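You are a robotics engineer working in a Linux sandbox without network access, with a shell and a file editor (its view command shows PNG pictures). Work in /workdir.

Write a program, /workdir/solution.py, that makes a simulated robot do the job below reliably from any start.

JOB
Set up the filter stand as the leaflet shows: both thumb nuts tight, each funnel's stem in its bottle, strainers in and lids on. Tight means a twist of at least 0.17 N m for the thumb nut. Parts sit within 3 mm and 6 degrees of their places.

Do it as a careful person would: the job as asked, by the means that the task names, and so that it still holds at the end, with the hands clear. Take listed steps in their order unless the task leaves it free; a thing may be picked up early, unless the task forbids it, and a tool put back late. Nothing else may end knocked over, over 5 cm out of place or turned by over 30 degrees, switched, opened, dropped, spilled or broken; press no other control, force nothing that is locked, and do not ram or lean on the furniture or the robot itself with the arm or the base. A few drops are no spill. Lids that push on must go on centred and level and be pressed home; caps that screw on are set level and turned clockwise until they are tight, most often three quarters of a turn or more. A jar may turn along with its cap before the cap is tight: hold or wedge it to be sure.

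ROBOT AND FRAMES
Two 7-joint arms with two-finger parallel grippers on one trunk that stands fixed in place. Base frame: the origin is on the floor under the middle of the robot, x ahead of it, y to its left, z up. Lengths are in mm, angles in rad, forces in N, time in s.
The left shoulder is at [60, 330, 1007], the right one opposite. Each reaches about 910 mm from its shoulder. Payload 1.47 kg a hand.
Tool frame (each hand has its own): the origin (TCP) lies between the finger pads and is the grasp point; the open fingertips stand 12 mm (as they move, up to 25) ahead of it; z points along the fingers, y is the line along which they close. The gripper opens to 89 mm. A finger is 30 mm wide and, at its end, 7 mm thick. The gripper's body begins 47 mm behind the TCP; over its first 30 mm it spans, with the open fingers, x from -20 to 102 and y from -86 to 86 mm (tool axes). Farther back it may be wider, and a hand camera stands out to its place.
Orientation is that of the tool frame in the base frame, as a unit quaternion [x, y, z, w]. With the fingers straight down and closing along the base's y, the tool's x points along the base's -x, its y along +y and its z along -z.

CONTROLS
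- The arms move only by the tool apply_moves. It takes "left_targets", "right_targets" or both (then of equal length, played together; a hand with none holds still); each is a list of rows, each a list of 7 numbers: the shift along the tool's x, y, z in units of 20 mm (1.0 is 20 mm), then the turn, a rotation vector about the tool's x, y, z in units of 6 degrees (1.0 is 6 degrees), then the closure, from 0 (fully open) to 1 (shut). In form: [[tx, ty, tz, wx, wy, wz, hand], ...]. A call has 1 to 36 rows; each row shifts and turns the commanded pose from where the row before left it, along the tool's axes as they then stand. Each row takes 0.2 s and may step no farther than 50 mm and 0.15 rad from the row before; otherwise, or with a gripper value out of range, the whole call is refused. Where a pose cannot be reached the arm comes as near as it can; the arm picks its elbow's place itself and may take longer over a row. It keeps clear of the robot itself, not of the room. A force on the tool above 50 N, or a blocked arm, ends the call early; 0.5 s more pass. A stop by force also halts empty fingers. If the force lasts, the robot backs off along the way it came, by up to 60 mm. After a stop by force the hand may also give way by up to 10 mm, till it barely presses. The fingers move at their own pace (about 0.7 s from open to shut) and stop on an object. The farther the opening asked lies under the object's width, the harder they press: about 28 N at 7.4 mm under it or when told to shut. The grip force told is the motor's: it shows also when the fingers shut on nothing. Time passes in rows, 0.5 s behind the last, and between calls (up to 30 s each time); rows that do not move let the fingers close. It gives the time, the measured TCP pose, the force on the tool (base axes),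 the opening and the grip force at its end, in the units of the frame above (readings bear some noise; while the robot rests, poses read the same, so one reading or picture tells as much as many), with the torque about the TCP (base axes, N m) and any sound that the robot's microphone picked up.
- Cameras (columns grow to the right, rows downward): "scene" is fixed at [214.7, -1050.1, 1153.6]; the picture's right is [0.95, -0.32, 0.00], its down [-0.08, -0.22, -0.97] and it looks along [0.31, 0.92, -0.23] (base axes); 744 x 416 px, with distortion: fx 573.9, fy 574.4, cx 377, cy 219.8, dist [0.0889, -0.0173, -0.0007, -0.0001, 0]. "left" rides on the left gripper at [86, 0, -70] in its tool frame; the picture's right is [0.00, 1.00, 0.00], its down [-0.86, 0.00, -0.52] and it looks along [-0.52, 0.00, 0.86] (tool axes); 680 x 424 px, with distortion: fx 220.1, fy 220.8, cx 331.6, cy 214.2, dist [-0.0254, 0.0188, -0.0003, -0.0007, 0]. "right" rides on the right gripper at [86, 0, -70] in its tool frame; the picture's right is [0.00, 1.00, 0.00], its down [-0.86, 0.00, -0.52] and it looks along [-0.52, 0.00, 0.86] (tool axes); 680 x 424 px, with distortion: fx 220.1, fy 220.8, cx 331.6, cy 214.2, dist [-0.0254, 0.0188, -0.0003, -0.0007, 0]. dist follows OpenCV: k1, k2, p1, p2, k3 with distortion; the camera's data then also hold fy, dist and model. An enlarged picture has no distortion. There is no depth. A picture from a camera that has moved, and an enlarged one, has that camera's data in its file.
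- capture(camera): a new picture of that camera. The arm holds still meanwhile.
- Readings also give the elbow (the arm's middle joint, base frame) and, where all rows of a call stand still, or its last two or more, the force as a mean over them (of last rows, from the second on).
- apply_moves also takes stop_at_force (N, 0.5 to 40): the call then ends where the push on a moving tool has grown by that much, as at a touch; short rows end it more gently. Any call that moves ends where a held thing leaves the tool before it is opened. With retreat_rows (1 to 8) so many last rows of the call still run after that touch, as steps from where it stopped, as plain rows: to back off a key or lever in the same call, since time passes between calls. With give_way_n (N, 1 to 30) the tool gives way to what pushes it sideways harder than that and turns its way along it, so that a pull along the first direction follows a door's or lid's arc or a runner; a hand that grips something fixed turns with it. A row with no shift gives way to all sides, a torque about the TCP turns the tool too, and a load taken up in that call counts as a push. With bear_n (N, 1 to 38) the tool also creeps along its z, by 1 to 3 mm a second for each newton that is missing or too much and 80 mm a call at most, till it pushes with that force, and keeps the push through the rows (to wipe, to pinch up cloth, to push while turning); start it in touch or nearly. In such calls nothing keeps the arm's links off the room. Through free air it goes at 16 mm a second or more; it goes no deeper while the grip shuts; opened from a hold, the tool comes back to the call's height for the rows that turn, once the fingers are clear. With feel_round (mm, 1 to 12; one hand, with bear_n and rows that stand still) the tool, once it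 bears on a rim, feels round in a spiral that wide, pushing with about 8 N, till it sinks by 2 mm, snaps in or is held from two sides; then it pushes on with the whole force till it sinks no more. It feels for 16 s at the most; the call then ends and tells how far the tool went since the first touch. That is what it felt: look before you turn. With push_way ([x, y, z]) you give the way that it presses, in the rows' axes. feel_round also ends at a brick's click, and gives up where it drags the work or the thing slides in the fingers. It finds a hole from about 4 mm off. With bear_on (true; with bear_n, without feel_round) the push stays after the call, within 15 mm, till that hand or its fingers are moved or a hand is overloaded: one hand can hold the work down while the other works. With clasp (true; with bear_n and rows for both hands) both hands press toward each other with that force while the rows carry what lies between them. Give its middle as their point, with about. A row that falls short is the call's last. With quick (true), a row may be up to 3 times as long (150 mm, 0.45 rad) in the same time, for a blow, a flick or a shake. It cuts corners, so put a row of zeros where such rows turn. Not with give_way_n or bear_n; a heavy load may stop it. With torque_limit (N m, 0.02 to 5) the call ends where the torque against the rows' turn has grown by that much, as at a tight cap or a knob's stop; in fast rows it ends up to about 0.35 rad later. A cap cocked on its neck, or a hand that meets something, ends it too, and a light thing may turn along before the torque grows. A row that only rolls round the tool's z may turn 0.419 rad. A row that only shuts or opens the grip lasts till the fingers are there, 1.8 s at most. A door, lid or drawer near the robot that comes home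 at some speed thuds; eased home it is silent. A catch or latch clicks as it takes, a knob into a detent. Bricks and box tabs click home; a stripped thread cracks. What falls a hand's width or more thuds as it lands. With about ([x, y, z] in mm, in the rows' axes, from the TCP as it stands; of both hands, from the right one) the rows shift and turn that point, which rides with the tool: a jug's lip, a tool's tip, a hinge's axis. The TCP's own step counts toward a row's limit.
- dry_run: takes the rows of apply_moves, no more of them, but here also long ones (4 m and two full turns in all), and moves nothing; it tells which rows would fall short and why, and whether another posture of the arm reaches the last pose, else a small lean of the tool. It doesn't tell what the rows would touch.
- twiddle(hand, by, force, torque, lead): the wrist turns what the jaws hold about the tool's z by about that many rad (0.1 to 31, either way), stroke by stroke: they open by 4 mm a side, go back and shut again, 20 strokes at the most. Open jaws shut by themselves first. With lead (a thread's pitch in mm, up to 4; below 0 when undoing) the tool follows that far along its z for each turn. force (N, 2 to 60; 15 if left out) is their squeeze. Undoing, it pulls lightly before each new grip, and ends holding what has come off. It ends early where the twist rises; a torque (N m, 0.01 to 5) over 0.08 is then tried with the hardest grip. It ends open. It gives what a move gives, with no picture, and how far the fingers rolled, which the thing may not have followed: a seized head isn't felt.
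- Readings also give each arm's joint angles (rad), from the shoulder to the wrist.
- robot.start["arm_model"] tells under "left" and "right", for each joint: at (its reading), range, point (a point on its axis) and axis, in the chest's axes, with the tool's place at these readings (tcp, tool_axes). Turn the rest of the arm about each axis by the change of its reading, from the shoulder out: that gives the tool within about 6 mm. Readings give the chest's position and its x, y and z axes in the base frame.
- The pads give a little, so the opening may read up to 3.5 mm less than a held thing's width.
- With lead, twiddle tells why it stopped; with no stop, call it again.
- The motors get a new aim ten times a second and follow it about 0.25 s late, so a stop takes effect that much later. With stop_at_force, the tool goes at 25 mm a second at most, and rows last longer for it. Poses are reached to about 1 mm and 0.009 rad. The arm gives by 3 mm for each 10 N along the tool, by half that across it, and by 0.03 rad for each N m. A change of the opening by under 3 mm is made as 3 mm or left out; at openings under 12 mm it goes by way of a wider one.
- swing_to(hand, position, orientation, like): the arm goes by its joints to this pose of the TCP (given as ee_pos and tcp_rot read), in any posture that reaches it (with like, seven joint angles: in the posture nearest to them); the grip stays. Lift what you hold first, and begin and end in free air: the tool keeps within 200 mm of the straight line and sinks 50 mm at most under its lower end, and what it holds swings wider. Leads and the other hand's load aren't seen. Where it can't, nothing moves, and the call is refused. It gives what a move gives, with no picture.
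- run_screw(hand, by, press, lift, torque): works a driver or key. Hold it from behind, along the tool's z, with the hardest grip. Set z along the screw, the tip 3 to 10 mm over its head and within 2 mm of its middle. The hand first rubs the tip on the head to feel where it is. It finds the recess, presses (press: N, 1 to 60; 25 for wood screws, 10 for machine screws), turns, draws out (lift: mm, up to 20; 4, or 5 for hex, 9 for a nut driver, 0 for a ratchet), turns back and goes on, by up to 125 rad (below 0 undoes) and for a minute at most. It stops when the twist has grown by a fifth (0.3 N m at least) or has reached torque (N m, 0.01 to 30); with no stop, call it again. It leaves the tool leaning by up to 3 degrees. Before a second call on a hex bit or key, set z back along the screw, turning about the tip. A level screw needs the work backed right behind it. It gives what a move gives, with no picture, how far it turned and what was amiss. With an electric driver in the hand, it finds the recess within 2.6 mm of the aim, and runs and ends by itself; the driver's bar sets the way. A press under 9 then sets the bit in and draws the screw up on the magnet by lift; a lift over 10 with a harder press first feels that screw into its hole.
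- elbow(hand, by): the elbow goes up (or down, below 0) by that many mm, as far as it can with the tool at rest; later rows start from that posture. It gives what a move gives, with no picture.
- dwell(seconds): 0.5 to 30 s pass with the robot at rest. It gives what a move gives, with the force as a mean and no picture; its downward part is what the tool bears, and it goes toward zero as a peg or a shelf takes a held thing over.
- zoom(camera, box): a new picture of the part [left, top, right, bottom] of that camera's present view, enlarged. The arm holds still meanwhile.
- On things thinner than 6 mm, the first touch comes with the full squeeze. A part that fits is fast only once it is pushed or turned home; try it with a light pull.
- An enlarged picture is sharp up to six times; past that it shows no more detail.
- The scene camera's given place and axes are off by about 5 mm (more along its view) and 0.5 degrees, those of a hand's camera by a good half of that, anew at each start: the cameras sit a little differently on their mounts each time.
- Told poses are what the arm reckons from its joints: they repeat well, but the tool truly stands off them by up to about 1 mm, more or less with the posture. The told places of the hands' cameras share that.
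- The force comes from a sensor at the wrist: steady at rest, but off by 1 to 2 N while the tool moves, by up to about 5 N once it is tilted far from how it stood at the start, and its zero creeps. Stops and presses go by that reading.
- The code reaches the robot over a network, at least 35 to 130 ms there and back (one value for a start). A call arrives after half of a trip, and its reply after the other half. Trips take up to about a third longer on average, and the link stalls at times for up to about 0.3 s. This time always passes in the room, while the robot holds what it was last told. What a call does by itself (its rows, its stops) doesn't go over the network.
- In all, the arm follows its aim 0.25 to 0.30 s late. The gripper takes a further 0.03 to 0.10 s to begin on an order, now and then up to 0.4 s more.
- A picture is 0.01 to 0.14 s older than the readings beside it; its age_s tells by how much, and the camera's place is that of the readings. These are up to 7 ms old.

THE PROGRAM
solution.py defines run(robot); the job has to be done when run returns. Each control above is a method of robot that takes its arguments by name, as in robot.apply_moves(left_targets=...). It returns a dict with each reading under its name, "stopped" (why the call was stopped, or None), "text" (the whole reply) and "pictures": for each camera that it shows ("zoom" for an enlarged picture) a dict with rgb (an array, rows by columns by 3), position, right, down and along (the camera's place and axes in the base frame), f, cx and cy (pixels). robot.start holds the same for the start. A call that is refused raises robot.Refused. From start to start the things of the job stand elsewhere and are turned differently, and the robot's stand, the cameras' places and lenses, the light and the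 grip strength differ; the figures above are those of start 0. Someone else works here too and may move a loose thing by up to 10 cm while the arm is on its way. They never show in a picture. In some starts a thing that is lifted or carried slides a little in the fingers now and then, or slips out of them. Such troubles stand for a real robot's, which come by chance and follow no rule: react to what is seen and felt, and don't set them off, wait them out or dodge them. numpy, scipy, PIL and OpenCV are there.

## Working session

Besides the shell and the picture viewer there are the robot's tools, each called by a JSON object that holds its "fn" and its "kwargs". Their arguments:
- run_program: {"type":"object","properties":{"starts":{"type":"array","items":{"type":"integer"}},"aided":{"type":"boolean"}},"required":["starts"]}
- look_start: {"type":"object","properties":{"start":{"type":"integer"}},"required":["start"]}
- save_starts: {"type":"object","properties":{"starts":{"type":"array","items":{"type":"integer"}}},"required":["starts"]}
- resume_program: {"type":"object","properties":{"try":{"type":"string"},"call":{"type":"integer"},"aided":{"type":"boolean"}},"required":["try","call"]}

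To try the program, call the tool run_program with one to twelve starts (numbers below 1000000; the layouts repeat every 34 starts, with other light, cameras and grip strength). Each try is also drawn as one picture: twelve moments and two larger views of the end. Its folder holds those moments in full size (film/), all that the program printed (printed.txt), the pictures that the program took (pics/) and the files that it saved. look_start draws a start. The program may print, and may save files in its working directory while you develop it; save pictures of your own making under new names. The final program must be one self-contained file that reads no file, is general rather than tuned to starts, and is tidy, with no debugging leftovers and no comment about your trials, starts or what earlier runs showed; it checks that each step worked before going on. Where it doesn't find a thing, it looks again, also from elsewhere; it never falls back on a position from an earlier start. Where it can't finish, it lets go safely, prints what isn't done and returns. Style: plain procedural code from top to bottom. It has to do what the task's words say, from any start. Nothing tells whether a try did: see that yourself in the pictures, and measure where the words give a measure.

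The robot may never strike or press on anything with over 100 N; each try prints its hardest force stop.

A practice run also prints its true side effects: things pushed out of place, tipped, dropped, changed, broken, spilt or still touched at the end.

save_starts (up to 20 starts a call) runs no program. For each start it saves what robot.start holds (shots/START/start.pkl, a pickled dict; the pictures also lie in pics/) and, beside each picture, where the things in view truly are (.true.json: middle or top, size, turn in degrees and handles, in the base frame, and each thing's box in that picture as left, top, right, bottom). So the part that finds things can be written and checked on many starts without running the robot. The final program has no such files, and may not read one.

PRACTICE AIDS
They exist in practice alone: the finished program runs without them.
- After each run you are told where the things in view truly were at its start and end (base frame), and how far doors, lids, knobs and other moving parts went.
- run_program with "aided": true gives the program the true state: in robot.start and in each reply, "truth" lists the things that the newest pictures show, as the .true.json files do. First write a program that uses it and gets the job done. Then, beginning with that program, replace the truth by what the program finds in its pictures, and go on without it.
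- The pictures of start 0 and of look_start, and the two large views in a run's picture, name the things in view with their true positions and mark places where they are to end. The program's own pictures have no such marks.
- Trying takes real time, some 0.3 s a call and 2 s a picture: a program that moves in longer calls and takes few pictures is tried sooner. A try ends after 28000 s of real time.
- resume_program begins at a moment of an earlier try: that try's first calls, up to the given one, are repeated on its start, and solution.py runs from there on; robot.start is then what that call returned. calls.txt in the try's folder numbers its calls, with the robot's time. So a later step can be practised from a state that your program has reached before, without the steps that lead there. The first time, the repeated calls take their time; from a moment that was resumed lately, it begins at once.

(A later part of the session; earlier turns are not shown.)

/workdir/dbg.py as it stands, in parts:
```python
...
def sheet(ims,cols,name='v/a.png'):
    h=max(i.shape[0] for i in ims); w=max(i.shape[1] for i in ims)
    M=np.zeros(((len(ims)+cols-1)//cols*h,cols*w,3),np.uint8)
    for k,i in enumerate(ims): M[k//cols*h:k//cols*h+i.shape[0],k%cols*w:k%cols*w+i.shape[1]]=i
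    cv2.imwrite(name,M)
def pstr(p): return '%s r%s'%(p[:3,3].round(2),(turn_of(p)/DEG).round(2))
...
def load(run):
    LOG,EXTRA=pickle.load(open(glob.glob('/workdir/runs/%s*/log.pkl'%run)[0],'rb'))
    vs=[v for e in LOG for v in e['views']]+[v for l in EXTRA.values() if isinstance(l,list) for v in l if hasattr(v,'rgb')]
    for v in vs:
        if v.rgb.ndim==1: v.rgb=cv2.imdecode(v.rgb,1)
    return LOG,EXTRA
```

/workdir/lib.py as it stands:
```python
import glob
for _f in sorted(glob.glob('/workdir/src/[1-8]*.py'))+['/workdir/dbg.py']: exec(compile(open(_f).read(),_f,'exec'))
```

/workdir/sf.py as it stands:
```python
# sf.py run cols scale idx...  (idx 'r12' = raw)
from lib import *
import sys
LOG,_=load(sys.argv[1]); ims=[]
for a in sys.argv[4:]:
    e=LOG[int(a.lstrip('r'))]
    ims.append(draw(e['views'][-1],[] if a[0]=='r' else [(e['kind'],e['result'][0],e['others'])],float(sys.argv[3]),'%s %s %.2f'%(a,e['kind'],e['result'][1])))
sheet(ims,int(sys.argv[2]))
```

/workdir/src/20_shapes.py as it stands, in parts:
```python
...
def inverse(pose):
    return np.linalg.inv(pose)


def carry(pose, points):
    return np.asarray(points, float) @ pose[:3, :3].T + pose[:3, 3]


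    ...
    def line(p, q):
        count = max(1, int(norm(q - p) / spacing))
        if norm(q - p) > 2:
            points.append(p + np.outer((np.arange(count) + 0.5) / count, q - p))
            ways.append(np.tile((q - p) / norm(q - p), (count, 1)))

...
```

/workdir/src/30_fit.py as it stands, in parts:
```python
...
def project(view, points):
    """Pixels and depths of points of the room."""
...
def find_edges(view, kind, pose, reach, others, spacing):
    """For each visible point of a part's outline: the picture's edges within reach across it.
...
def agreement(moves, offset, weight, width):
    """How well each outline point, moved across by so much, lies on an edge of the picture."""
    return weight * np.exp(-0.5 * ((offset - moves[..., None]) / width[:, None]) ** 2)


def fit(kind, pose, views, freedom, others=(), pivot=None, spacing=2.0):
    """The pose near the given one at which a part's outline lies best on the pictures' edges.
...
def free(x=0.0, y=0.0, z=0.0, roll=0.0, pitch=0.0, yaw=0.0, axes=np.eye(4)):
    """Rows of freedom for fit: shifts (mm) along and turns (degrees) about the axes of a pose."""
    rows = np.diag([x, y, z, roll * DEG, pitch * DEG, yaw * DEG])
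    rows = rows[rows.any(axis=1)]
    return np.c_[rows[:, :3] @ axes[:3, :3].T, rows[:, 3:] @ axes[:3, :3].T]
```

```bash
cd /workdir && ls runs runs/007_start5 && grep -n "=====" runs/007_start5/printed.txt && awk '/===== funnel/{f=1} f' runs/007_start5/printed.txt | cut -c1-230 | head -150
```

```text
runs:
003_start2
004_start2
005_start2
006_start5
007_start5

runs/007_start5:
calls.txt
film
film.png
log.pkl
pics
printed.txt
solution.py
54:===== bottle -1
83:===== bottle 1
111:===== post -1
141:===== post 1
166:===== bridge -1
198:===== nut -1
229:===== nut 1
265:===== funnel -1
293:===== funnel 1
328:===== strainer -1
361:===== strainer 1
394:===== lid -1
423:===== lid 1
===== funnel -1
grip left -7.0000000000000275 -77.93149286519908 0.0
   #219 473s apply r 15 [421.2, -471.1, 1099.0] F [0.3, -0.2, 0.0] T [0.01, 0.05, 0.01] w 32.9 Ey -348 J [ 1.97 -0.1   1.48 -0.28] 
   #220 474s swing r 0 [421.3, -471.2, 1098.8] F [0.3, 0.0, 0.0] T [-0.01, 0.06, 0.01] w 32.9 Ey -318 J [ 1.97 -0.    1.48 -0.37] 
   #221 477s apply l 11 [474.0, 206.8, 868.6] F [0.0, 0.5, 0.2] T [-0.08, -0.01, 0.0] w 71.5 Ey 316 J [ 2.33 -0.01  0.8   0.18] 
  fit45 @222 funnel [472.67 206.53 740.  ] r[ 0.  0. 23.] d [-1.3 -0.5  0. ] s 0.36 n 718
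   #223 478s apply l 2 [472.5, 206.7, 852.0] F [0.0, 0.3, 0.8] T [-0.05, -0.01, 0.01] w 71.5 Ey 318 J [ 2.35 -0.04  0.74  0.19] 
   #224 480s apply l 3 [473.2, 206.6, 832.1] F [-0.1, 0.6, 0.3] T [-0.1, -0.02, 0.01] w 71.5 Ey 320 J [ 2.37 -0.08  0.69  0.23] 
   #225 481s apply l 2 [472.0, 206.6, 832.2] F [-0.1, 0.3, 0.2] T [-0.05, -0.03, 0.01] w 71.5 Ey 320 J [ 2.37 -0.06  0.69  0.22] 
   #226 482s apply l 2 [473.1, 206.4, 832.1] F [-0.2, 0.1, 0.1] T [-0.02, -0.04, 0.0] w 71.5 Ey 321 J [ 2.37 -0.07  0.69  0.22] 
   #227 483s apply l 2 [473.0, 206.4, 832.1] F [0.1, 0.4, 0.3] T [-0.07, 0.0, 0.0] w 71.5 Ey 321 J [ 2.37 -0.07  0.69  0.21] 
   #228 484s apply l 2 [472.0, 207.0, 831.0] F [-0.1, 0.6, 0.6] T [-0.1, -0.03, 0.01] w 71.5 Ey 321 J [ 2.37 -0.08  0.68  0.23] 
  fit46 @229 funnel [472.72 206.5  740.  ] r[ 0.  0. 23.] d [ 0.1 -0.   0. ] s 0.30 n 714
   #230 485s apply l 1 [472.1, 206.9, 831.2] F [-0.2, 0.5, 0.7] T [-0.09, -0.04, 0.0] w 56.9 Ey 321 J [ 2.37 -0.08  0.68  0.23] 
   #231 486s apply l 3 [472.2, 206.9, 831.3] F [0.0, 0.8, 0.8] T [-0.1, -0.02, 0.01] w 54.0 Ey 321 J [ 2.37 -0.08  0.68  0.23] 
   #232 488s apply l 3 [472.6, 206.4, 862.2] F [0.2, 0.7, 0.2] T [-0.1, 0.01, 0.0] w 54.0 Ey 316 J [ 2.34 -0.02  0.78  0.19] 
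   #233 492s apply l 17 [562.9, -0.8, 1002.6] F [0.0, 0.4, 0.4] T [-0.08, -0.02, 0.0] w 54.0 Ey 278 J [ 1.32 -0.34  1.4  -0.58] 
  fit47 @234 funnel [562.32  -1.15 912.55] r[ -0.16   0.46 -48.14] d [ 0.4 -0.2  1.3] s 0.34 n 702
inhand change [0.44 0.19 1.26] r[-0.12 -0.2  -0.  ]
  fit48 @234 bridge [568.98 -32.75 892.  ] r[  0.     0.   -78.25] d [-1.7  3.1  0. ] s 0.35 n 1654
   #236 493s apply l 2 [561.4, 3.1, 997.3] F [-0.4, 0.7, 0.4] T [-0.11, -0.07, 0.0] w 54.0 Ey 282 J [ 1.37 -0.34  1.37 -0.59] 
   #237 497s apply l 13 [561.6, 3.0, 938.3] F [-0.2, 0.5, 0.5] T [-0.07, -0.06, 0.01] w 54.0 Ey 284 J [ 1.5  -0.36  1.22 -0.56] 
   #238 499s apply l 12 [562.1, 2.9, 928.1] F [0.0, 0.5, 0.9] T [-0.08, 0.02, 0.01] w 54.0 Ey 284 J [ 1.52 -0.36  1.19 -0.56] ["stopped in row 11 (left hand): the force on the tool changed by as much as was asked; the commanded po
depth miss [0.62 0.   2.05]
   #239 500s dwell l 0 [562.1, 2.8, 928.1] F [0.1, 0.4, 0.5] T [-0.06, 0.01, 0.01] w 54.0 Ey 284 J [ 1.52 -0.36  1.19 -0.56] 
   #240 502s apply l 3 [561.3, 3.1, 928.1] F [0.2, 0.6, 0.2] T [-0.09, 0.03, 0.01] w 63.1 Ey 285 J [ 1.52 -0.36  1.19 -0.56] 
   #241 503s apply l 4 [561.2, 2.6, 965.3] F [-0.1, 0.0, 0.4] T [-0.01, -0.04, 0.01] w 63.1 Ey 283 J [ 1.45 -0.34  1.28 -0.58] 
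  fit49 @242 funnel [562.01   2.42 837.77] r[  0.     0.   -48.25] d [ 0.4 -0.1  1.8] s 0.37 n 692
===== funnel 1
grip left -15.999999999999996 -78.24921948009315 11.999999999999956
   #243 507s apply l 12 [710.3, 12.5, 871.0] F [-0.2, 0.6, 1.1] T [-0.08, -0.01, 0.0] w 72.0 Ey 247 J [ 1.12 -0.36  0.99  0.35] 
  fit50 @244 funnel [709.18  11.2  740.  ] r[  0.   0. -16.] d [-1.8 -0.8  0. ] s 0.40 n 726
   #245 508s apply l 2 [707.4, 11.3, 854.9] F [0.0, 0.4, 0.2] T [-0.05, -0.02, -0.01] w 72.0 Ey 245 J [ 1.16 -0.37  0.95  0.37] 
   #246 509s apply l 2 [708.8, 12.2, 854.7] F [0.1, 0.8, 0.3] T [-0.11, 0.01, -0.02] w 72.0 Ey 246 J [ 1.15 -0.37  0.96  0.37] 
   #247 510s apply l 2 [707.3, 11.5, 854.8] F [0.0, 0.8, 0.8] T [-0.1, 0.0, -0.02] w 72.0 Ey 246 J [ 1.16 -0.37  0.95  0.37] 
   #248 512s apply l 2 [708.6, 11.1, 854.7] F [-0.4, 0.7, 0.9] T [-0.08, -0.05, -0.01] w 72.0 Ey 246 J [ 1.15 -0.37  0.96  0.37] 
   #249 513s apply l 3 [707.5, 11.4, 834.2] F [-0.1, 0.7, 0.8] T [-0.1, -0.01, -0.02] w 72.0 Ey 245 J [ 1.18 -0.38  0.91  0.38] 
   #250 514s apply l 2 [707.5, 11.3, 834.5] F [-0.1, 1.0, 0.8] T [-0.14, -0.01, -0.03] w 72.0 Ey 245 J [ 1.18 -0.38  0.91  0.38] 
   #251 515s apply l 2 [708.9, 12.0, 834.2] F [-0.5, 0.5, 0.7] T [-0.07, -0.06, -0.01] w 72.0 Ey 245 J [ 1.17 -0.38  0.91  0.37] 
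   #252 516s apply l 2 [707.5, 11.7, 835.5] F [-0.1, 0.8, 0.6] T [-0.1, -0.02, -0.02] w 72.0 Ey 245 J [ 1.18 -0.37  0.91  0.38] 
   #253 517s apply l 2 [708.6, 11.3, 834.1] F [-0.1, 0.7, 0.3] T [-0.1, -0.03, -0.02] w 72.0 Ey 245 J [ 1.17 -0.38  0.92  0.38] 
  fit51 @254 funnel [708.95  11.14 740.  ] r[  0.   0. -16.] d [-0.2 -0.1  0. ] s 0.35 n 714
   #255 518s apply l 1 [708.4, 11.1, 834.0] F [0.2, 0.7, 0.6] T [-0.09, 0.03, -0.02] w 57.1 Ey 246 J [ 1.17 -0.37  0.91  0.37] 
   #256 520s apply l 3 [708.5, 11.1, 834.1] F [0.1, 0.8, 1.1] T [-0.1, 0.02, -0.02] w 54.0 Ey 246 J [ 1.17 -0.37  0.91  0.37] 
   #257 521s apply l 3 [708.3, 10.7, 864.3] F [-0.4, 0.5, 0.6] T [-0.07, -0.05, -0.01] w 54.0 Ey 246 J [ 1.14 -0.35  0.97  0.36] 
   #258 525s apply l 16 [574.9, -66.5, 1005.2] F [-0.2, 1.1, 0.4] T [-0.13, -0.04, 0.0] w 54.0 Ey 270 J [ 1.31 -0.26  1.2  -0.58] 
  fit52 @259 funnel [575.5  -66.33 911.67] r[  0.66  -0.38 -78.62] d [-0.9  0.2  0.6] s 0.36 n 702
inhand change [-0.39 -0.79  0.57] r[ 0.   -0.06  0.  ]
  fit53 @259 bridge [568.62 -33.06 892.  ] r[  0.     0.   -78.32] d [-0.4 -0.3  0. ] s 0.35 n 1316
   #261 526s apply l 2 [575.7, -67.8, 1001.0] F [-0.1, 0.8, 0.6] T [-0.1, -0.02, 0.0] w 54.0 Ey 270 J [ 1.3  -0.26  1.2  -0.58] 
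   #262 527s apply l 2 [576.7, -67.9, 999.8] F [-0.2, 0.6, 0.4] T [-0.08, -0.05, 0.01] w 54.0 Ey 270 J [ 1.3  -0.26  1.2  -0.58] 
   #263 528s apply l 2 [576.5, -68.1, 1000.8] F [-0.4, 0.7, 0.7] T [-0.07, -0.07, 0.01] w 54.0 Ey 270 J [ 1.29 -0.26  1.2  -0.58] 
   #264 531s apply l 13 [576.7, -67.7, 941.9] F [-0.3, 0.2, 0.6] T [0.0, -0.06, 0.01] w 54.0 Ey 272 J [ 1.43 -0.28  1.05 -0.57] 
   #265 532s apply l 2 [576.3, -69.0, 941.1] F [-0.3, 1.0, 0.9] T [-0.11, -0.05, 0.01] w 54.0 Ey 272 J [ 1.43 -0.28  1.05 -0.57] 
   #266 534s apply l 2 [576.7, -68.0, 942.2] F [-0.5, 0.5, 0.5] T [-0.06, -0.08, 0.02] w 54.0 Ey 271 J [ 1.43 -0.28  1.05 -0.57] 
   #267 534s apply l 2 [576.7, -67.6, 940.7] F [-0.2, 0.5, 0.4] T [-0.06, -0.05, 0.01] w 54.0 Ey 271 J [ 1.43 -0.28  1.05 -0.57] 
   #268 536s apply l 2 [576.8, -67.8, 942.0] F [-0.2, 0.5, 0.7] T [-0.04, -0.04, 0.01] w 54.0 Ey 271 J [ 1.43 -0.28  1.05 -0.57] 
   #269 538s apply l 12 [576.6, -68.2, 931.5] F [-0.1, 0.8, 1.3] T [-0.08, 0.0, -0.01] w 54.0 Ey 271 J [ 1.44 -0.28  1.03 -0.58] ["stopped in row 12 (left hand): the force on the tool changed by as much as was asked; the commanded
depth miss [ 0.22 -0.13  1.97]
   #270 540s dwell l 0 [576.6, -68.2, 931.5] F [-0.4, 0.5, 1.2] T [-0.03, -0.07, 0.01] w 54.0 Ey 271 J [ 1.44 -0.28  1.03 -0.58] 
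   #271 541s apply l 3 [576.6, -68.2, 931.5] F [-0.2, 0.5, 0.8] T [-0.05, -0.04, 0.0] w 63.1 Ey 271 J [ 1.44 -0.28  1.03 -0.58] 
   #272 542s apply l 4 [576.8, -68.3, 968.6] F [-0.3, 0.5, 0.4] T [-0.06, -0.05, -0.01] w 63.1 Ey 270 J [ 1.37 -0.26  1.12 -0.58] 
  fit54 @273 funnel [576.2  -68.81 837.87] r[  0.     0.   -78.32] d [ 0.3 -0.5  1.9] s 0.39 n 728
===== strainer -1
grip left 41.99999999999998 -33.31732443889105 12.000000000000046
   #274 548s apply l 20 [766.7, 287.6, 840.1] F [0.9, 0.6, 0.2] T [-0.1, 0.1, 0.01] w 72.0 Ey 307 J [ 1.17 -0.22  0.98  0.95] 
  fit55 @275 strainer [767.46 286.06 740.  ] r[  0.   0. 162.] d [-0.5 -1.9  0. ] s 0.39 n 702
   #276 549s apply l 2 [766.6, 285.3, 823.5] F [0.3, 0.0, 0.2] T [-0.01, 0.04, 0.02] w 72.0 Ey 306 J [ 1.18 -0.23  0.95  0.96] 
   #277 550s apply l 3 [766.1, 285.1, 805.6] F [0.2, 0.6, 0.6] T [-0.1, 0.02, 0.0] w 72.0 Ey 310 J [ 1.19 -0.26  0.92  0.99] 
   #278 551s apply l 2 [767.4, 284.6, 804.7] F [0.1, 0.3, 0.4] T [-0.07, 0.01, 0.0] w 72.0 Ey 309 J [ 1.18 -0.26  0.92  0.98] 
   #279 552s apply l 2 [766.4, 286.1, 805.9] F [0.2, 0.7, 0.3] T [-0.11, 0.02, 0.0] w 72.0 Ey 310 J [ 1.19 -0.26  0.91  0.98] 
   #280 553s apply l 2 [766.2, 284.6, 804.8] F [0.0, 0.8, 0.3] T [-0.12, -0.01, -0.01] w 72.0 Ey 310 J [ 1.19 -0.26  0.91  0.98] 
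   #281 554s apply l 2 [766.3, 284.7, 804.9] F [-0.2, 0.6, 0.3] T [-0.1, -0.03, 0.0] w 72.0 Ey 310 J [ 1.19 -0.26  0.91  0.98] 
  fit56 @282 strainer [767.4  285.99 740.  ] r[  0.   0. 162.] d [-0.1 -0.1  0. ] s 0.36 n 682
   #283 556s apply l 1 [766.2, 284.7, 804.9] F [-0.1, 0.7, 0.4] T [-0.1, -0.02, -0.01] w 57.1 Ey 310 J [ 1.19 -0.26  0.91  0.98] 
   #284 557s apply l 3 [766.2, 284.7, 805.0] F [-0.2, 0.9, 0.4] T [-0.13, -0.03, -0.02] w 54.0 Ey 310 J [ 1.19 -0.26  0.91  0.98] 
   #285 558s apply l 3 [766.9, 284.7, 835.2] F [0.2, 0.4, 0.3] T [-0.07, 0.02, 0.01] w 54.0 Ey 309 J [ 1.17 -0.25  0.97  0.96] 
   #286 563s apply l 20 [559.4, 3.3, 991.1] F [0.1, 0.6, 0.3] T [-0.08, 0.01, -0.01] w 54.0 Ey 283 J [ 1.71 -0.14  0.97  0.09] 
  fit57 @287 strainer [559.46   2.71 926.56] r[ 1.26  0.7  87.05] d [-1.6  0.8  0.5] s 0.34 n 676
inhand change [0.68 1.62 0.46] r[ 1.3  -0.75  0.  ]
  fit58 @287 bridge [568.27 -33.66 892.  ] r[  0.     0.   -78.27] d [-0.4 -0.6  0. ] s 0.36 n 1074
   #289 565s apply l 2 [559.6, 3.4, 985.4] F [-0.3, 0.7, 0.6] T [-0.07, -0.03, -0.01] w 54.0 Ey 284 J [ 1.75 -0.14  0.92  0.08] 
   #290 566s apply l 2 [560.2, 1.7, 986.6] F [-0.2, 0.8, 0.5] T [-0.1, -0.01, -0.02] w 54.0 Ey 284 J [ 1.74 -0.15  0.92  0.09] 
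   #291 567s apply l 2 [559.3, 3.6, 984.8] F [-0.1, 0.7, 0.3] T [-0.09, -0.04, -0.01] w 54.0 Ey 284 J [ 1.75 -0.14  0.92  0.08] 
   #292 568s apply l 2 [560.1, 2.0, 986.0] F [0.0, 0.7, 0.7] T [-0.08, 0.01, -0.03] w 54.0 Ey 284 J [ 1.74 -0.15  0.92  0.09] 
   #293 570s apply l 7 [558.9, 2.7, 956.4] F [-0.3, 0.7, 0.1] T [-0.09, -0.05, -0.01] w 54.0 Ey 283 J [ 1.8  -0.16  0.84  0.11] 
   #294 571s apply l 2 [559.5, 2.6, 956.2] F [-0.5, 0.9, 0.3] T [-0.11, -0.08, -0.01] w 54.0 Ey 282 J [ 1.81 -0.16  0.83  0.1 ] 
   #295 572s apply l 2 [559.2, 2.6, 957.1] F [-0.1, 0.4, 0.5] T [-0.05, 0.0, -0.01] w 54.0 Ey 282 J [ 1.8  -0.16  0.85  0.11] 
   #296 573s apply l 2 [559.5, 2.9, 955.9] F [-0.1, 0.5, 0.1] T [-0.08, -0.03, -0.01] w 54.0 Ey 284 J [ 1.81 -0.15  0.83  0.09] 
   #297 574s apply l 2 [559.7, 2.7, 957.3] F [-0.1, 0.5, 0.7] T [-0.04, -0.01, -0.01] w 54.0 Ey 282 J [ 1.8  -0.16  0.85  0.11] 
   #298 577s apply l 12 [560.1, 2.7, 943.8] F [-0.7, 1.5, 4.5] T [-0.16, 0.08, -0.04] w 54.0 Ey 283 J [ 1.83 -0.17  0.8   0.1 ] 
depth miss [ 0.62  0.08 -0.72]
   #299 578s dwell l 0 [560.1, 2.6, 943.8] F [-0.6, 1.5, 4.1] T [-0.18, 0.06, -0.05] w 54.0 Ey 283 J [ 1.83 -0.17  0.8   0.1 ] 
   #300 580s apply l 3 [560.0, 2.6, 943.9] F [0.1, 1.0, 0.7] T [-0.12, 0.02, -0.03] w 63.1 Ey 282 J [ 1.83 -0.18  0.8   0.11] 
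   #301 581s apply l 4 [559.6, 2.4, 976.6] F [-0.1, 0.5, 0.7] T [-0.04, -0.01, -0.02] w 63.1 Ey 284 J [ 1.77 -0.15  0.88  0.09] 
  fit59 @302 strainer [562.19   0.88 879.85] r[ 0.    0.   86.73] d [ 1.2 -0.7 -0.1] s 0.37 n 716
===== strainer 1
grip left -52.000000000000036 -33.26673397016991 12.000000000000016
   #303 585s apply l 12 [714.3, 125.8, 840.9] F [0.0, 0.7, 0.5] T [-0.08, -0.01, -0.02] w 72.0 Ey 307 J [ 1.38 -0.16  0.85 -0.56] 
  fit60 @304 strainer [713.37 124.37 740.  ] r[ 0.  0. 83.] d [-1.6 -0.6  0. ] s 0.32 n 706
   #305 586s apply l 2 [712.1, 125.3, 823.7] F [-0.4, 0.7, 0.6] T [-0.08, -0.05, -0.01] w 72.0 Ey 307 J [ 1.41 -0.17  0.81 -0.55] 
   #306 587s apply l 3 [712.3, 125.3, 804.4] F [0.2, 1.0, 0.3] T [-0.14, 0.02, -0.03] w 72.0 Ey 306 J [ 1.41 -0.18  0.77 -0.55] 
   #307 588s apply l 2 [713.4, 125.8, 805.4] F [0.1, 0.7, 0.3] T [-0.08, 0.01, -0.02] w 72.0 Ey 308 J [ 1.41 -0.18  0.78 -0.55] 
   #308 589s apply l 2 [712.2, 125.4, 805.6] F [0.0, 0.5, 0.6] T [-0.05, -0.02, -0.02] w 72.0 Ey 307 J [ 1.41 -0.18  0.77 -0.55] 
   #309 590s apply l 2 [713.1, 125.0, 804.2] F [-0.2, 0.4, 0.5] T [-0.05, -0.04, -0.02] w 72.0 Ey 307 J [ 1.41 -0.18  0.78 -0.55] 
   #310 592s apply l 2 [712.0, 125.3, 805.4] F [-0.2, 0.2, 0.6] T [0.0, -0.04, 0.0] w 72.0 Ey 308 J [ 1.41 -0.18  0.77 -0.55] 
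  fit61 @311 strainer [713.39 124.7  740.  ] r[ 0.  0. 83.] d [0.  0.3 0. ] s 0.29 n 686
   #312 593s apply l 1 [712.0, 125.3, 805.3] F [-0.4, 0.0, 0.6] T [0.02, -0.06, 0.0] w 57.1 Ey 307 J [ 1.41 -0.18  0.77 -0.55] 
   #313 594s apply l 3 [712.0, 125.3, 805.3] F [-0.4, 0.3, 0.7] T [-0.01, -0.07, 0.0] w 52.1 Ey 307 J [ 1.41 -0.18  0.78 -0.55] 
   #314 596s apply l 3 [711.9, 125.7, 836.2] F [0.1, 0.5, 0.6] T [-0.06, 0.02, -0.02] w 52.1 Ey 309 J [ 1.4  -0.16  0.83 -0.56] 
   #315 600s apply l 16 [574.7, -67.6, 991.2] F [0.0, 0.3, 0.5] T [-0.04, -0.01, -0.02] w 52.1 Ey 245 J [ 1.42 -0.21  1.07  0.19] 
  fit62 @316 strainer [574.02 -67.47 924.84] r[  2.28   0.26 101.36] d [-2.   0.4 -1. ] s 0.34 n 672
inhand change [ 0.83  1.88 -1.06] r[ 1.24 -1.24 -0.  ]
  fit63 @316 bridge [568.42 -34.6  892.  ] r[  0.     0.   -78.31] d [ 0.2 -0.9  0. ] s 0.49 n 1026
   #318 601s apply l 2 [574.2, -68.4, 986.5] F [-0.1, 0.4, 0.6] T [-0.03, 0.0, -0.02] w 52.1 Ey 249 J [ 1.49 -0.22  1.    0.21] 
   #319 602s apply l 2 [573.6, -69.7, 987.8] F [-0.2, 0.4, 0.3] T [-0.04, -0.03, -0.02] w 52.1 Ey 248 J [ 1.48 -0.22  1.    0.21] 
   #320 603s apply l 2 [575.1, -68.8, 987.4] F [-0.1, 0.8, 0.2] T [-0.11, -0.03, -0.03] w 52.1 Ey 248 J [ 1.48 -0.22  1.    0.21] 
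   #321 604s apply l 2 [574.0, -68.4, 987.3] F [-0.2, 0.8, 0.8] T [-0.09, -0.02, -0.03] w 52.1 Ey 248 J [ 1.49 -0.22  1.    0.21] 
   #322 606s apply l 7 [573.9, -68.0, 957.5] F [0.4, 0.6, 0.5] T [-0.08, 0.06, -0.03] w 52.1 Ey 247 J [ 1.55 -0.23  0.92  0.22] 
   #323 607s apply l 2 [574.5, -69.3, 958.8] F [-0.5, 0.4, 0.4] T [-0.05, -0.07, -0.01] w 52.1 Ey 247 J [ 1.54 -0.23  0.93  0.22] 
   #324 608s apply l 2 [574.7, -68.3, 958.7] F [-0.1, 0.3, 0.2] T [-0.03, -0.02, -0.01] w 52.1 Ey 247 J [ 1.54 -0.23  0.92  0.22] 
   #325 609s apply l 2 [573.9, -69.0, 957.8] F [0.0, 0.3, 0.6] T [-0.02, 0.01, -0.02] w 52.1 Ey 247 J [ 1.54 -0.23  0.92  0.22] 
   #326 610s apply l 2 [574.9, -68.4, 958.4] F [0.2, 0.2, 0.3] T [-0.01, 0.03, -0.02] w 52.1 Ey 247 J [ 1.54 -0.23  0.92  0.22] 
   #327 614s apply l 12 [574.6, -69.1, 945.0] F [-0.1, 0.6, 2.5] T [-0.05, 0.07, -0.03] w 52.1 Ey 245 J [ 1.56 -0.23  0.9   0.22] 
depth miss [ 0.16 -0.37 -1.34]
   #328 615s dwell l 0 [574.6, -69.1, 945.0] F [0.0, 0.7, 3.2] T [-0.07, 0.1, -0.03] w 52.1 Ey 245 J [ 1.56 -0.23  0.9   0.22] 
   #329 616s apply l 3 [574.6, -68.9, 943.9] F [0.0, 0.5, 0.7] T [-0.05, 0.0, -0.03] w 63.6 Ey 245 J [ 1.56 -0.23  0.89  0.22] 
   #330 618s apply l 4 [574.3, -68.7, 979.7] F [0.2, 0.3, 0.8] T [-0.03, 0.04, -0.02] w 63.6 Ey 247 J [ 1.5  -0.21  0.98  0.2 ] 
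  fit64 @331 strainer [576.93 -70.53 879.93] r[  0.     0.   101.69] d [ 1.2 -0.7 -0.1] s 0.37 n 718
===== lid -1
grip left -93.0 -33.30778737911488 0.0
   #332 623s apply l 22 [631.4, 388.7, 818.9] F [0.4, 0.3, 0.4] T [-0.04, 0.04, 0.0] w 32.4 Ey 384 J [ 1.77 -0.21  0.86 -1.58] 
  fit65 @333 lid [631.81 388.48 740.  ] r[  -0.   -0. -108.] d [-0.2  0.5  0. ] s 0.65 n 338
   #334 624s apply l 2 [632.6, 388.5, 800.1] F [-0.1, 0.0, 0.3] T [0.0, -0.02, 0.0] w 32.4 Ey 387 J [ 1.78 -0.22  0.81 -1.58] 
   #335 625s apply l 2 [631.4, 388.5, 799.8] F [0.1, 0.4, 0.5] T [-0.06, 0.02, 0.0] w 32.4 Ey 387 J [ 1.79 -0.22  0.81 -1.58] 
   #336 626s apply l 3 [631.4, 388.2, 776.6] F [0.5, 0.4, 0.2] T [-0.06, 0.07, 0.0] w 32.4 Ey 388 J [ 1.79 -0.24  0.76 -1.57] 
   #337 628s apply l 2 [631.7, 389.3, 776.6] F [0.5, 0.0, 0.2] T [0.0, 0.06, -0.01] w 32.4 Ey 389 J [ 1.79 -0.24  0.76 -1.58] 
   #338 629s apply l 2 [632.4, 388.1, 776.4] F [0.7, 0.4, 0.4] T [-0.06, 0.09, -0.01] w 32.4 Ey 389 J [ 1.79 -0.24  0.76 -1.57] 
   #339 630s apply l 2 [631.4, 388.4, 776.7] F [0.5, 0.4, 0.4] T [-0.05, 0.07, -0.01] w 32.4 Ey 389 J [ 1.79 -0.24  0.76 -1.57] 
   #340 631s apply l 2 [631.4, 388.4, 776.7] F [0.5, 0.5, 0.2] T [-0.08, 0.07, 0.0] w 32.4 Ey 389 J [ 1.79 -0.24  0.76 -1.57] 
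  fit66 @341 lid [631.84 388.72 740.  ] r[  -0.   -0. -108.] d [0.  0.2 0. ] s 0.49 n 140
   #342 632s apply l 1 [631.4, 388.4, 776.7] F [0.6, 0.3, 0.4] T [-0.04, 0.07, 0.0] w 16.3 Ey 389 J [ 1.79 -0.24  0.76 -1.57] 
   #343 633s apply l 3 [631.4, 388.4, 776.7] F [0.5, 0.5, 0.2] T [-0.08, 0.06, -0.01] w 13.7 Ey 389 J [ 1.79 -0.24  0.76 -1.57] 
   #344 634s apply l 3 [631.6, 388.3, 806.0] F [0.0, 0.2, 0.3] T [-0.02, -0.01, 0.01] w 13.7 Ey 386 J [ 1.78 -0.22  0.82 -1.59] 
   #345 640s apply l 23 [561.7, 0.5, 976.4] F [0.1, 0.3, 0.4] T [-0.04, -0.01, -0.01] w 13.7 Ey 261 J [ 1.41 -0.18  1.29  0.11] 
  fit67 @346 lid [561.79  -0.03 939.75] r[ -0.28   0.03 -48.28] d [ 0.1 -0.8  0.1] s 0.58 n 258
inhand change [ 0.64 -0.48  0.05] r[ 0.01 -0.04 -0.  ]
  fit68 @346 bridge [568.35 -32.56 892.  ] r[  0.     0.   -78.28] d [-0.1  2.   0. ] s 0.49 n 758
   #348 641s apply l 2 [560.6, 4.6, 970.6] F [0.3, -0.2, 0.1] T [0.04, 0.03, -0.01] w 13.7 Ey 262 J [ 1.44 -0.18  1.27  0.1 ] 
   #349 642s apply l 2 [560.8, 1.8, 970.0] F [0.0, -0.2, 0.2] T [0.03, -0.01, 0.0] w 13.7 Ey 261 J [ 1.44 -0.18  1.27  0.11] 
```

View /workdir/start0/pics/000_scene.png

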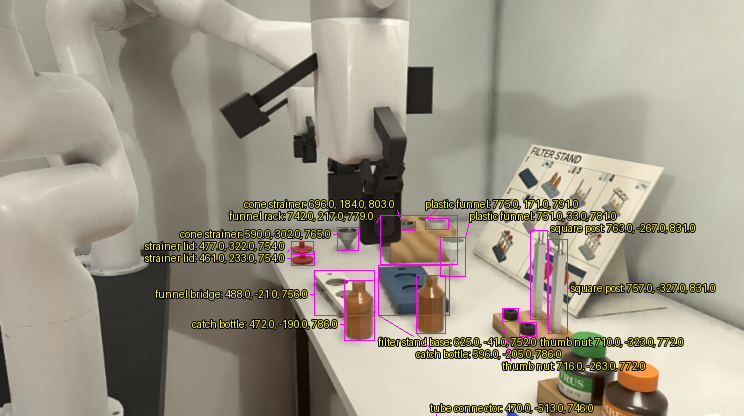

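```bash
cd /workdir && awk '/===== lid -1/{f=1} f' runs/007_start5/printed.txt | cut -c1-200 | grep -v "apply l 2 " | tail -32; sed -n 1,53p runs/007_start5/printed.txt | cut -c1-170 | grep -v "   #"; python3 sf.py 007 2 1.0 r0 r1 r4 r7
```

```text
   #342 632s apply l 1 [631.4, 388.4, 776.7] F [0.6, 0.3, 0.4] T [-0.04, 0.07, 0.0] w 16.3 Ey 389 J [ 1.79 -0.24  0.76 -1.57] 
   #343 633s apply l 3 [631.4, 388.4, 776.7] F [0.5, 0.5, 0.2] T [-0.08, 0.06, -0.01] w 13.7 Ey 389 J [ 1.79 -0.24  0.76 -1.57] 
   #344 634s apply l 3 [631.6, 388.3, 806.0] F [0.0, 0.2, 0.3] T [-0.02, -0.01, 0.01] w 13.7 Ey 386 J [ 1.78 -0.22  0.82 -1.59] 
   #345 640s apply l 23 [561.7, 0.5, 976.4] F [0.1, 0.3, 0.4] T [-0.04, -0.01, -0.01] w 13.7 Ey 261 J [ 1.41 -0.18  1.29  0.11] 
  fit67 @346 lid [561.79  -0.03 939.75] r[ -0.28   0.03 -48.28] d [ 0.1 -0.8  0.1] s 0.58 n 258
inhand change [ 0.64 -0.48  0.05] r[ 0.01 -0.04 -0.  ]
  fit68 @346 bridge [568.35 -32.56 892.  ] r[  0.     0.   -78.28] d [-0.1  2.   0. ] s 0.49 n 758
   #352 647s apply l 9 [560.3, 3.1, 960.4] F [0.2, 0.0, 3.1] T [0.06, -0.06, -0.01] w 13.7 Ey 262 J [ 1.46 -0.18  1.24  0.11] 
depth miss [-0.56  0.03 -1.25]
   #353 648s dwell l 0 [560.3, 3.1, 960.4] F [0.3, 0.1, 3.2] T [0.04, -0.05, 0.0] w 13.7 Ey 262 J [ 1.46 -0.18  1.24  0.11] 
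   #354 649s apply l 3 [560.9, 2.9, 959.0] F [0.3, -0.1, 0.8] T [0.01, 0.03, 0.0] w 22.8 Ey 261 J [ 1.46 -0.19  1.24  0.11] 
   #355 651s apply l 4 [560.4, 2.4, 999.6] F [0.2, 0.2, 0.3] T [-0.02, 0.02, -0.01] w 22.8 Ey 261 J [ 1.37 -0.18  1.35  0.1 ] 
  fit69 @356 lid [561.08   2.4  924.35] r[  0.     0.   -48.28] d [ 0.  -0.3 -0.7] s 0.64 n 324
===== lid 1
grip left 47.999999999999964 -33.283309982328966 11.999999999999956
   #357 656s apply l 18 [416.0, 329.5, 820.0] F [0.7, 0.7, 0.4] T [-0.11, 0.09, 0.01] w 31.7 Ey 316 J [ 2.75 -0.29  0.44  1.15] 
  fit70 @358 lid [417.86 329.13 740.  ] r[  -0.   -0. -177.] d [-0.1 -1.9  0. ] s 0.64 n 314
   #363 661s apply l 3 [416.3, 328.1, 779.4] F [0.5, 0.3, 0.2] T [-0.04, 0.05, 0.01] w 31.7 Ey 328 J [ 2.74 -0.52  0.31  1.35] 
  fit71 @368 lid [417.98 328.88 740.  ] r[  -0.   -0. -177.] d [ 0.1 -0.3  0. ] s 0.61 n 242
   #369 666s apply l 1 [416.2, 328.2, 779.8] F [0.4, 0.3, 0.3] T [-0.04, 0.05, -0.01] w 16.8 Ey 328 J [ 2.75 -0.52  0.31  1.34] 
   #370 668s apply l 3 [416.2, 328.1, 779.8] F [0.1, 0.3, 0.4] T [-0.04, 0.0, -0.01] w 13.7 Ey 328 J [ 2.74 -0.52  0.31  1.34] 
   #371 669s apply l 3 [416.1, 327.8, 809.9] F [0.6, 0.2, 0.1] T [-0.03, 0.08, 0.01] w 13.7 Ey 318 J [ 2.75 -0.33  0.41  1.18] 
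   #372 675s apply l 25 [575.9, -65.0, 978.8] F [-0.1, 0.4, 0.4] T [-0.04, -0.01, -0.02] w 13.7 Ey 256 J [ 1.46 -0.3   1.04  0.25] 
  fit72 @373 lid [576.94 -66.23 939.09] r[  0.32  -0.02 102.15] d [-0.4  0.3  0.1] s 0.56 n 246
inhand change [0.36 0.31 0.08] r[ 0.34 -0.35  0.  ]
  fit73 @373 bridge [568.47 -34.89 892.  ] r[  0.     0.   -78.32] d [ 0.1 -2.3  0. ] s 0.54 n 888
   #376 679s apply l 9 [574.7, -69.0, 963.5] F [-0.7, 0.9, 2.8] T [-0.04, 0.03, -0.02] w 13.7 Ey 254 J [ 1.49 -0.31  0.99  0.25] 
depth miss [ 0.12 -0.23 -1.2 ]
   #377 680s dwell l 0 [574.7, -69.1, 963.5] F [-0.5, 0.8, 2.6] T [-0.05, 0.06, -0.02] w 13.7 Ey 254 J [ 1.49 -0.31  0.99  0.25] 
   #378 681s apply l 3 [574.4, -69.5, 961.4] F [0.3, 0.4, 1.1] T [-0.03, 0.05, -0.02] w 22.8 Ey 254 J [ 1.5  -0.31  0.99  0.25] 
   #379 683s apply l 4 [575.3, -68.5, 1002.5] F [0.1, 0.4, 0.4] T [-0.04, 0.01, -0.03] w 22.8 Ey 254 J [ 1.41 -0.29  1.09  0.23] 
  fit74 @380 lid [576.12 -70.39 923.84] r[  0.     0.   101.68] d [ 0.4 -0.3 -1.2] s 0.63 n 288
  fit0 @8 base [565.11 -35.54 745.12] r[ -0.     0.93 -78.51] d [-4.9 -1.5  5.1] s 0.49 n 2012
  fit1 @10 base [568.03 -35.74 746.45] r[ -0.51  -0.7  -78.79] d [-2.  -1.7  6.5] s 0.50 n 1898
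  fit2 @12 base [570.69 -36.47 747.04] r[ -0.31   0.25 -78.76] d [ 0.7 -2.5  7. ] s 0.57 n 1870
  fit3 @14 base [572.67 -31.46 745.11] r[ -1.4    0.74 -78.66] d [2.7 2.5 5.1] s 0.55 n 2026
calib left [-1.22  1.3   6.74] [ 0.15 -0.08 -0.26] [569.22 -34.13] -78.47755227262877 
 [[  0.37  -0.1   -0.6   -3.75   2.74   1.  ]
 [ -1.32   0.2    0.05   1.29  -6.12  -0.48]
 [  0.91  -0.2    1.54  -1.29   0.54  -0.27]
 [ -0.22   0.1   -0.63 -10.01  -0.31  -0.02]
 [ -0.41   0.43   2.25   0.5   -0.26  -0.87]]
  fit4 @19 base [570.82 -31.1  738.46] r[  0.18   0.07 -78.85] d [ 1.6  3.  -1.5] s 0.55 n 1754
  fit5 @21 base [568.11 -32.57 738.11] r[  0.38   0.57 -78.73] d [-1.1  1.6 -1.9] s 0.55 n 1880
  fit6 @23 base [568.65 -35.16 737.75] r[  0.51   1.25 -78.72] d [-0.6 -1.  -2.2] s 0.49 n 1912
  fit7 @25 base [570.61 -35.55 739.13] r[  0.23  -0.08 -78.88] d [ 1.4 -1.4 -0.9] s 0.53 n 2022
calib right [-0.77 -0.9  -2.1 ] [ 0.08  0.41 -0.39] [570.17 -33.64] -78.29562040497305 
 [[ 0.06  1.33 -0.9  -0.25  0.4  -0.05]
 [-0.04 -0.92  0.15 -0.3   1.86  0.11]
 [ 1.21  0.35 -0.74 -0.32  7.05  0.16]
 [-1.34 -0.51  0.78  1.95  1.45 -0.22]
 [-0.26 -0.3  -0.7   0.28  1.35 -1.31]]
.4 ] r[ 0.  -0.  -0.1] [ 0.   0.4 -0.4]
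] r[ 0.1  -0.05 -0.1 ] [-0.2  0.1 -0.6]
] r[ 0.1  -0.05 -0.1 ] [-0.3 -0.1  0.4]
] r[ 0.1  -0.05  0.  ] [0.  0.2 0.6]
.2 ] r[ 0.  -0.  -0.1] [ 0.   0.1 -0.2]
.4 ] r[ 0.  -0.  -0.1] [ 0.2  0.2 -0.4]
] r[ 0.1  -0.05 -0.1 ] [0.1 0.3 0.7]
] r[ 0.1  -0.05  0.  ] [0.2 0.3 0.6]
```

View /workdir/v/a.png

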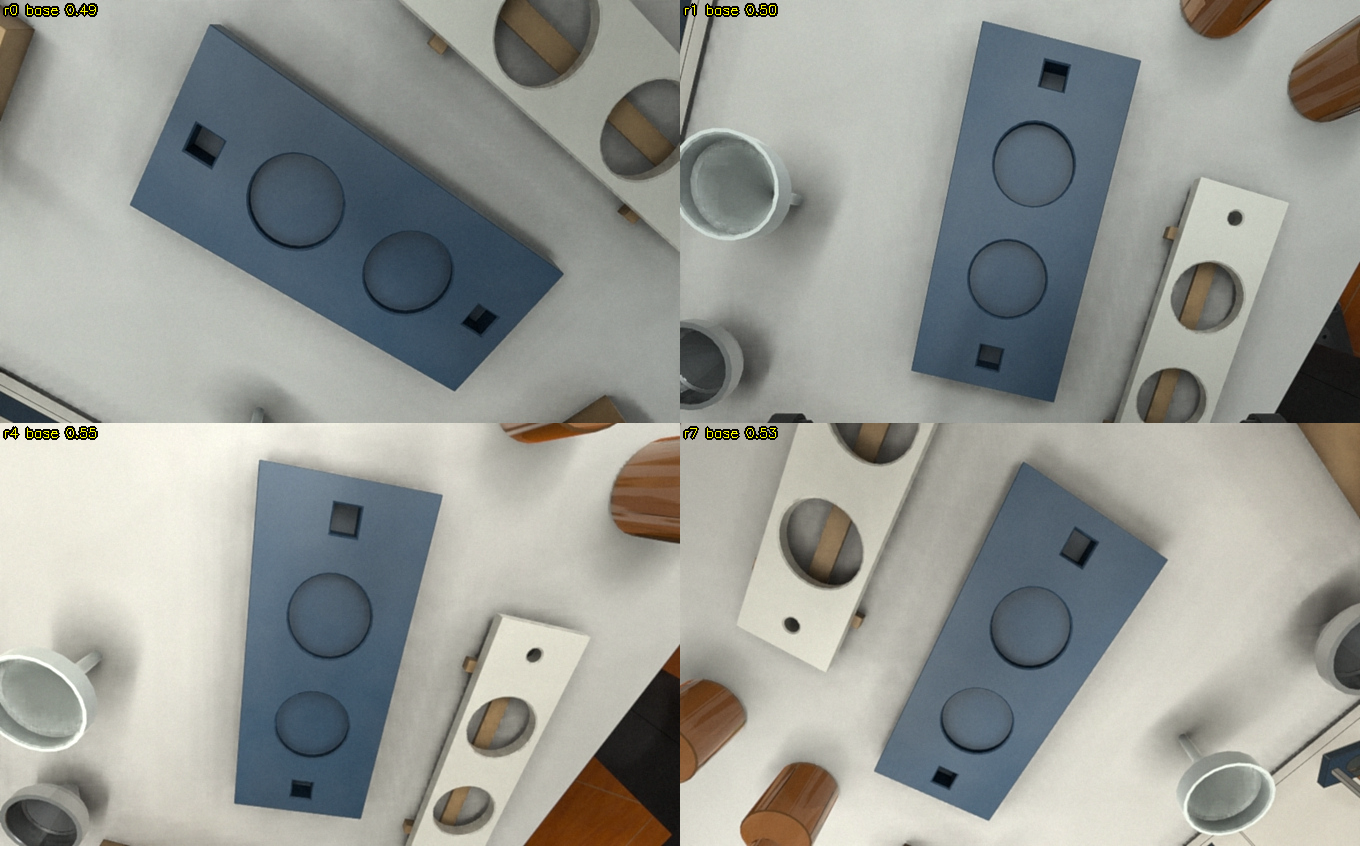

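```bash
cd /workdir && cat > t3.py <<'E'
from lib import *
LOG,_=load('007')
ims=[]
for i in (0,1,3,6):
    e=LOG[i]; v=e['views'][-1]; p=e['result'][0]
    p,sc,n=fit('base',p,[v],free(2,2,4,1,1,1))
    P,ac,off,w,px=find_edges(v,'base',p,1.5,(),2.0)
    m=agreement(np.zeros(len(P)),off,w,np.full(len(P),0.6)); k=m.argmax(1); o=off[np.arange(len(P)),k]; ww=w[np.arange(len(P)),k]
    im=v.rgb[...,::-1].copy()
    a=project(v,P)[0]; b=project(v,P+ac*o[:,None]*15)[0]
    L=carry(inverse(p),P)
    for A,B,W,l in zip(a,b,ww,L):
        if W>0.4: cv2.line(im,tuple(int(x*8) for x in A),tuple(int(x*8) for x in B),(0,255,0) if l[2]>23.5 else (0,255,255) if l[2]>22 else (0,0,255),1,cv2.LINE_AA,3)
    print(i,pstr(p),sc,v.fx,v.fy,v.cx,v.cy,v.dist,np.median(px))
    ims.append(im)
sheet(ims,2)
E
python3 t3.py; cat runs/007_start5/pics/*008*.json 2>/dev/null | head -50; ls runs/007_start5/pics | head
```

```text
0 [565.09 -35.55 745.14] r[ -0.01   0.96 -78.5 ] 0.4795885145027586 534.1 534.1 348.2 352.3 (0, 0, 0, 0, 0) 0.5288172751238012
1 [568.03 -35.73 746.47] r[ -0.52  -0.72 -78.79] 0.494735783784731 477.2 477.2 335.2 318.5 (0, 0, 0, 0, 0) 0.6192044348464089
3 [572.66 -31.46 745.11] r[ -1.45   0.78 -78.66] 0.5427538047926079 465.3 465.3 354.6 342.5 (0, 0, 0, 0, 0) 0.6085816755566151
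6 [568.62 -35.16 737.75] r[  0.44   1.33 -78.73] 0.489977405400803 477.0 477.0 344.0 319.7 (0, 0, 0, 0, 0) 0.6334702780650335
000_left.json
000_left.png
000_right.json
000_right.png
000_scene.json
000_scene.png
011_zoom.json
011_zoom.png
013_zoom.json
013_zoom.png
```

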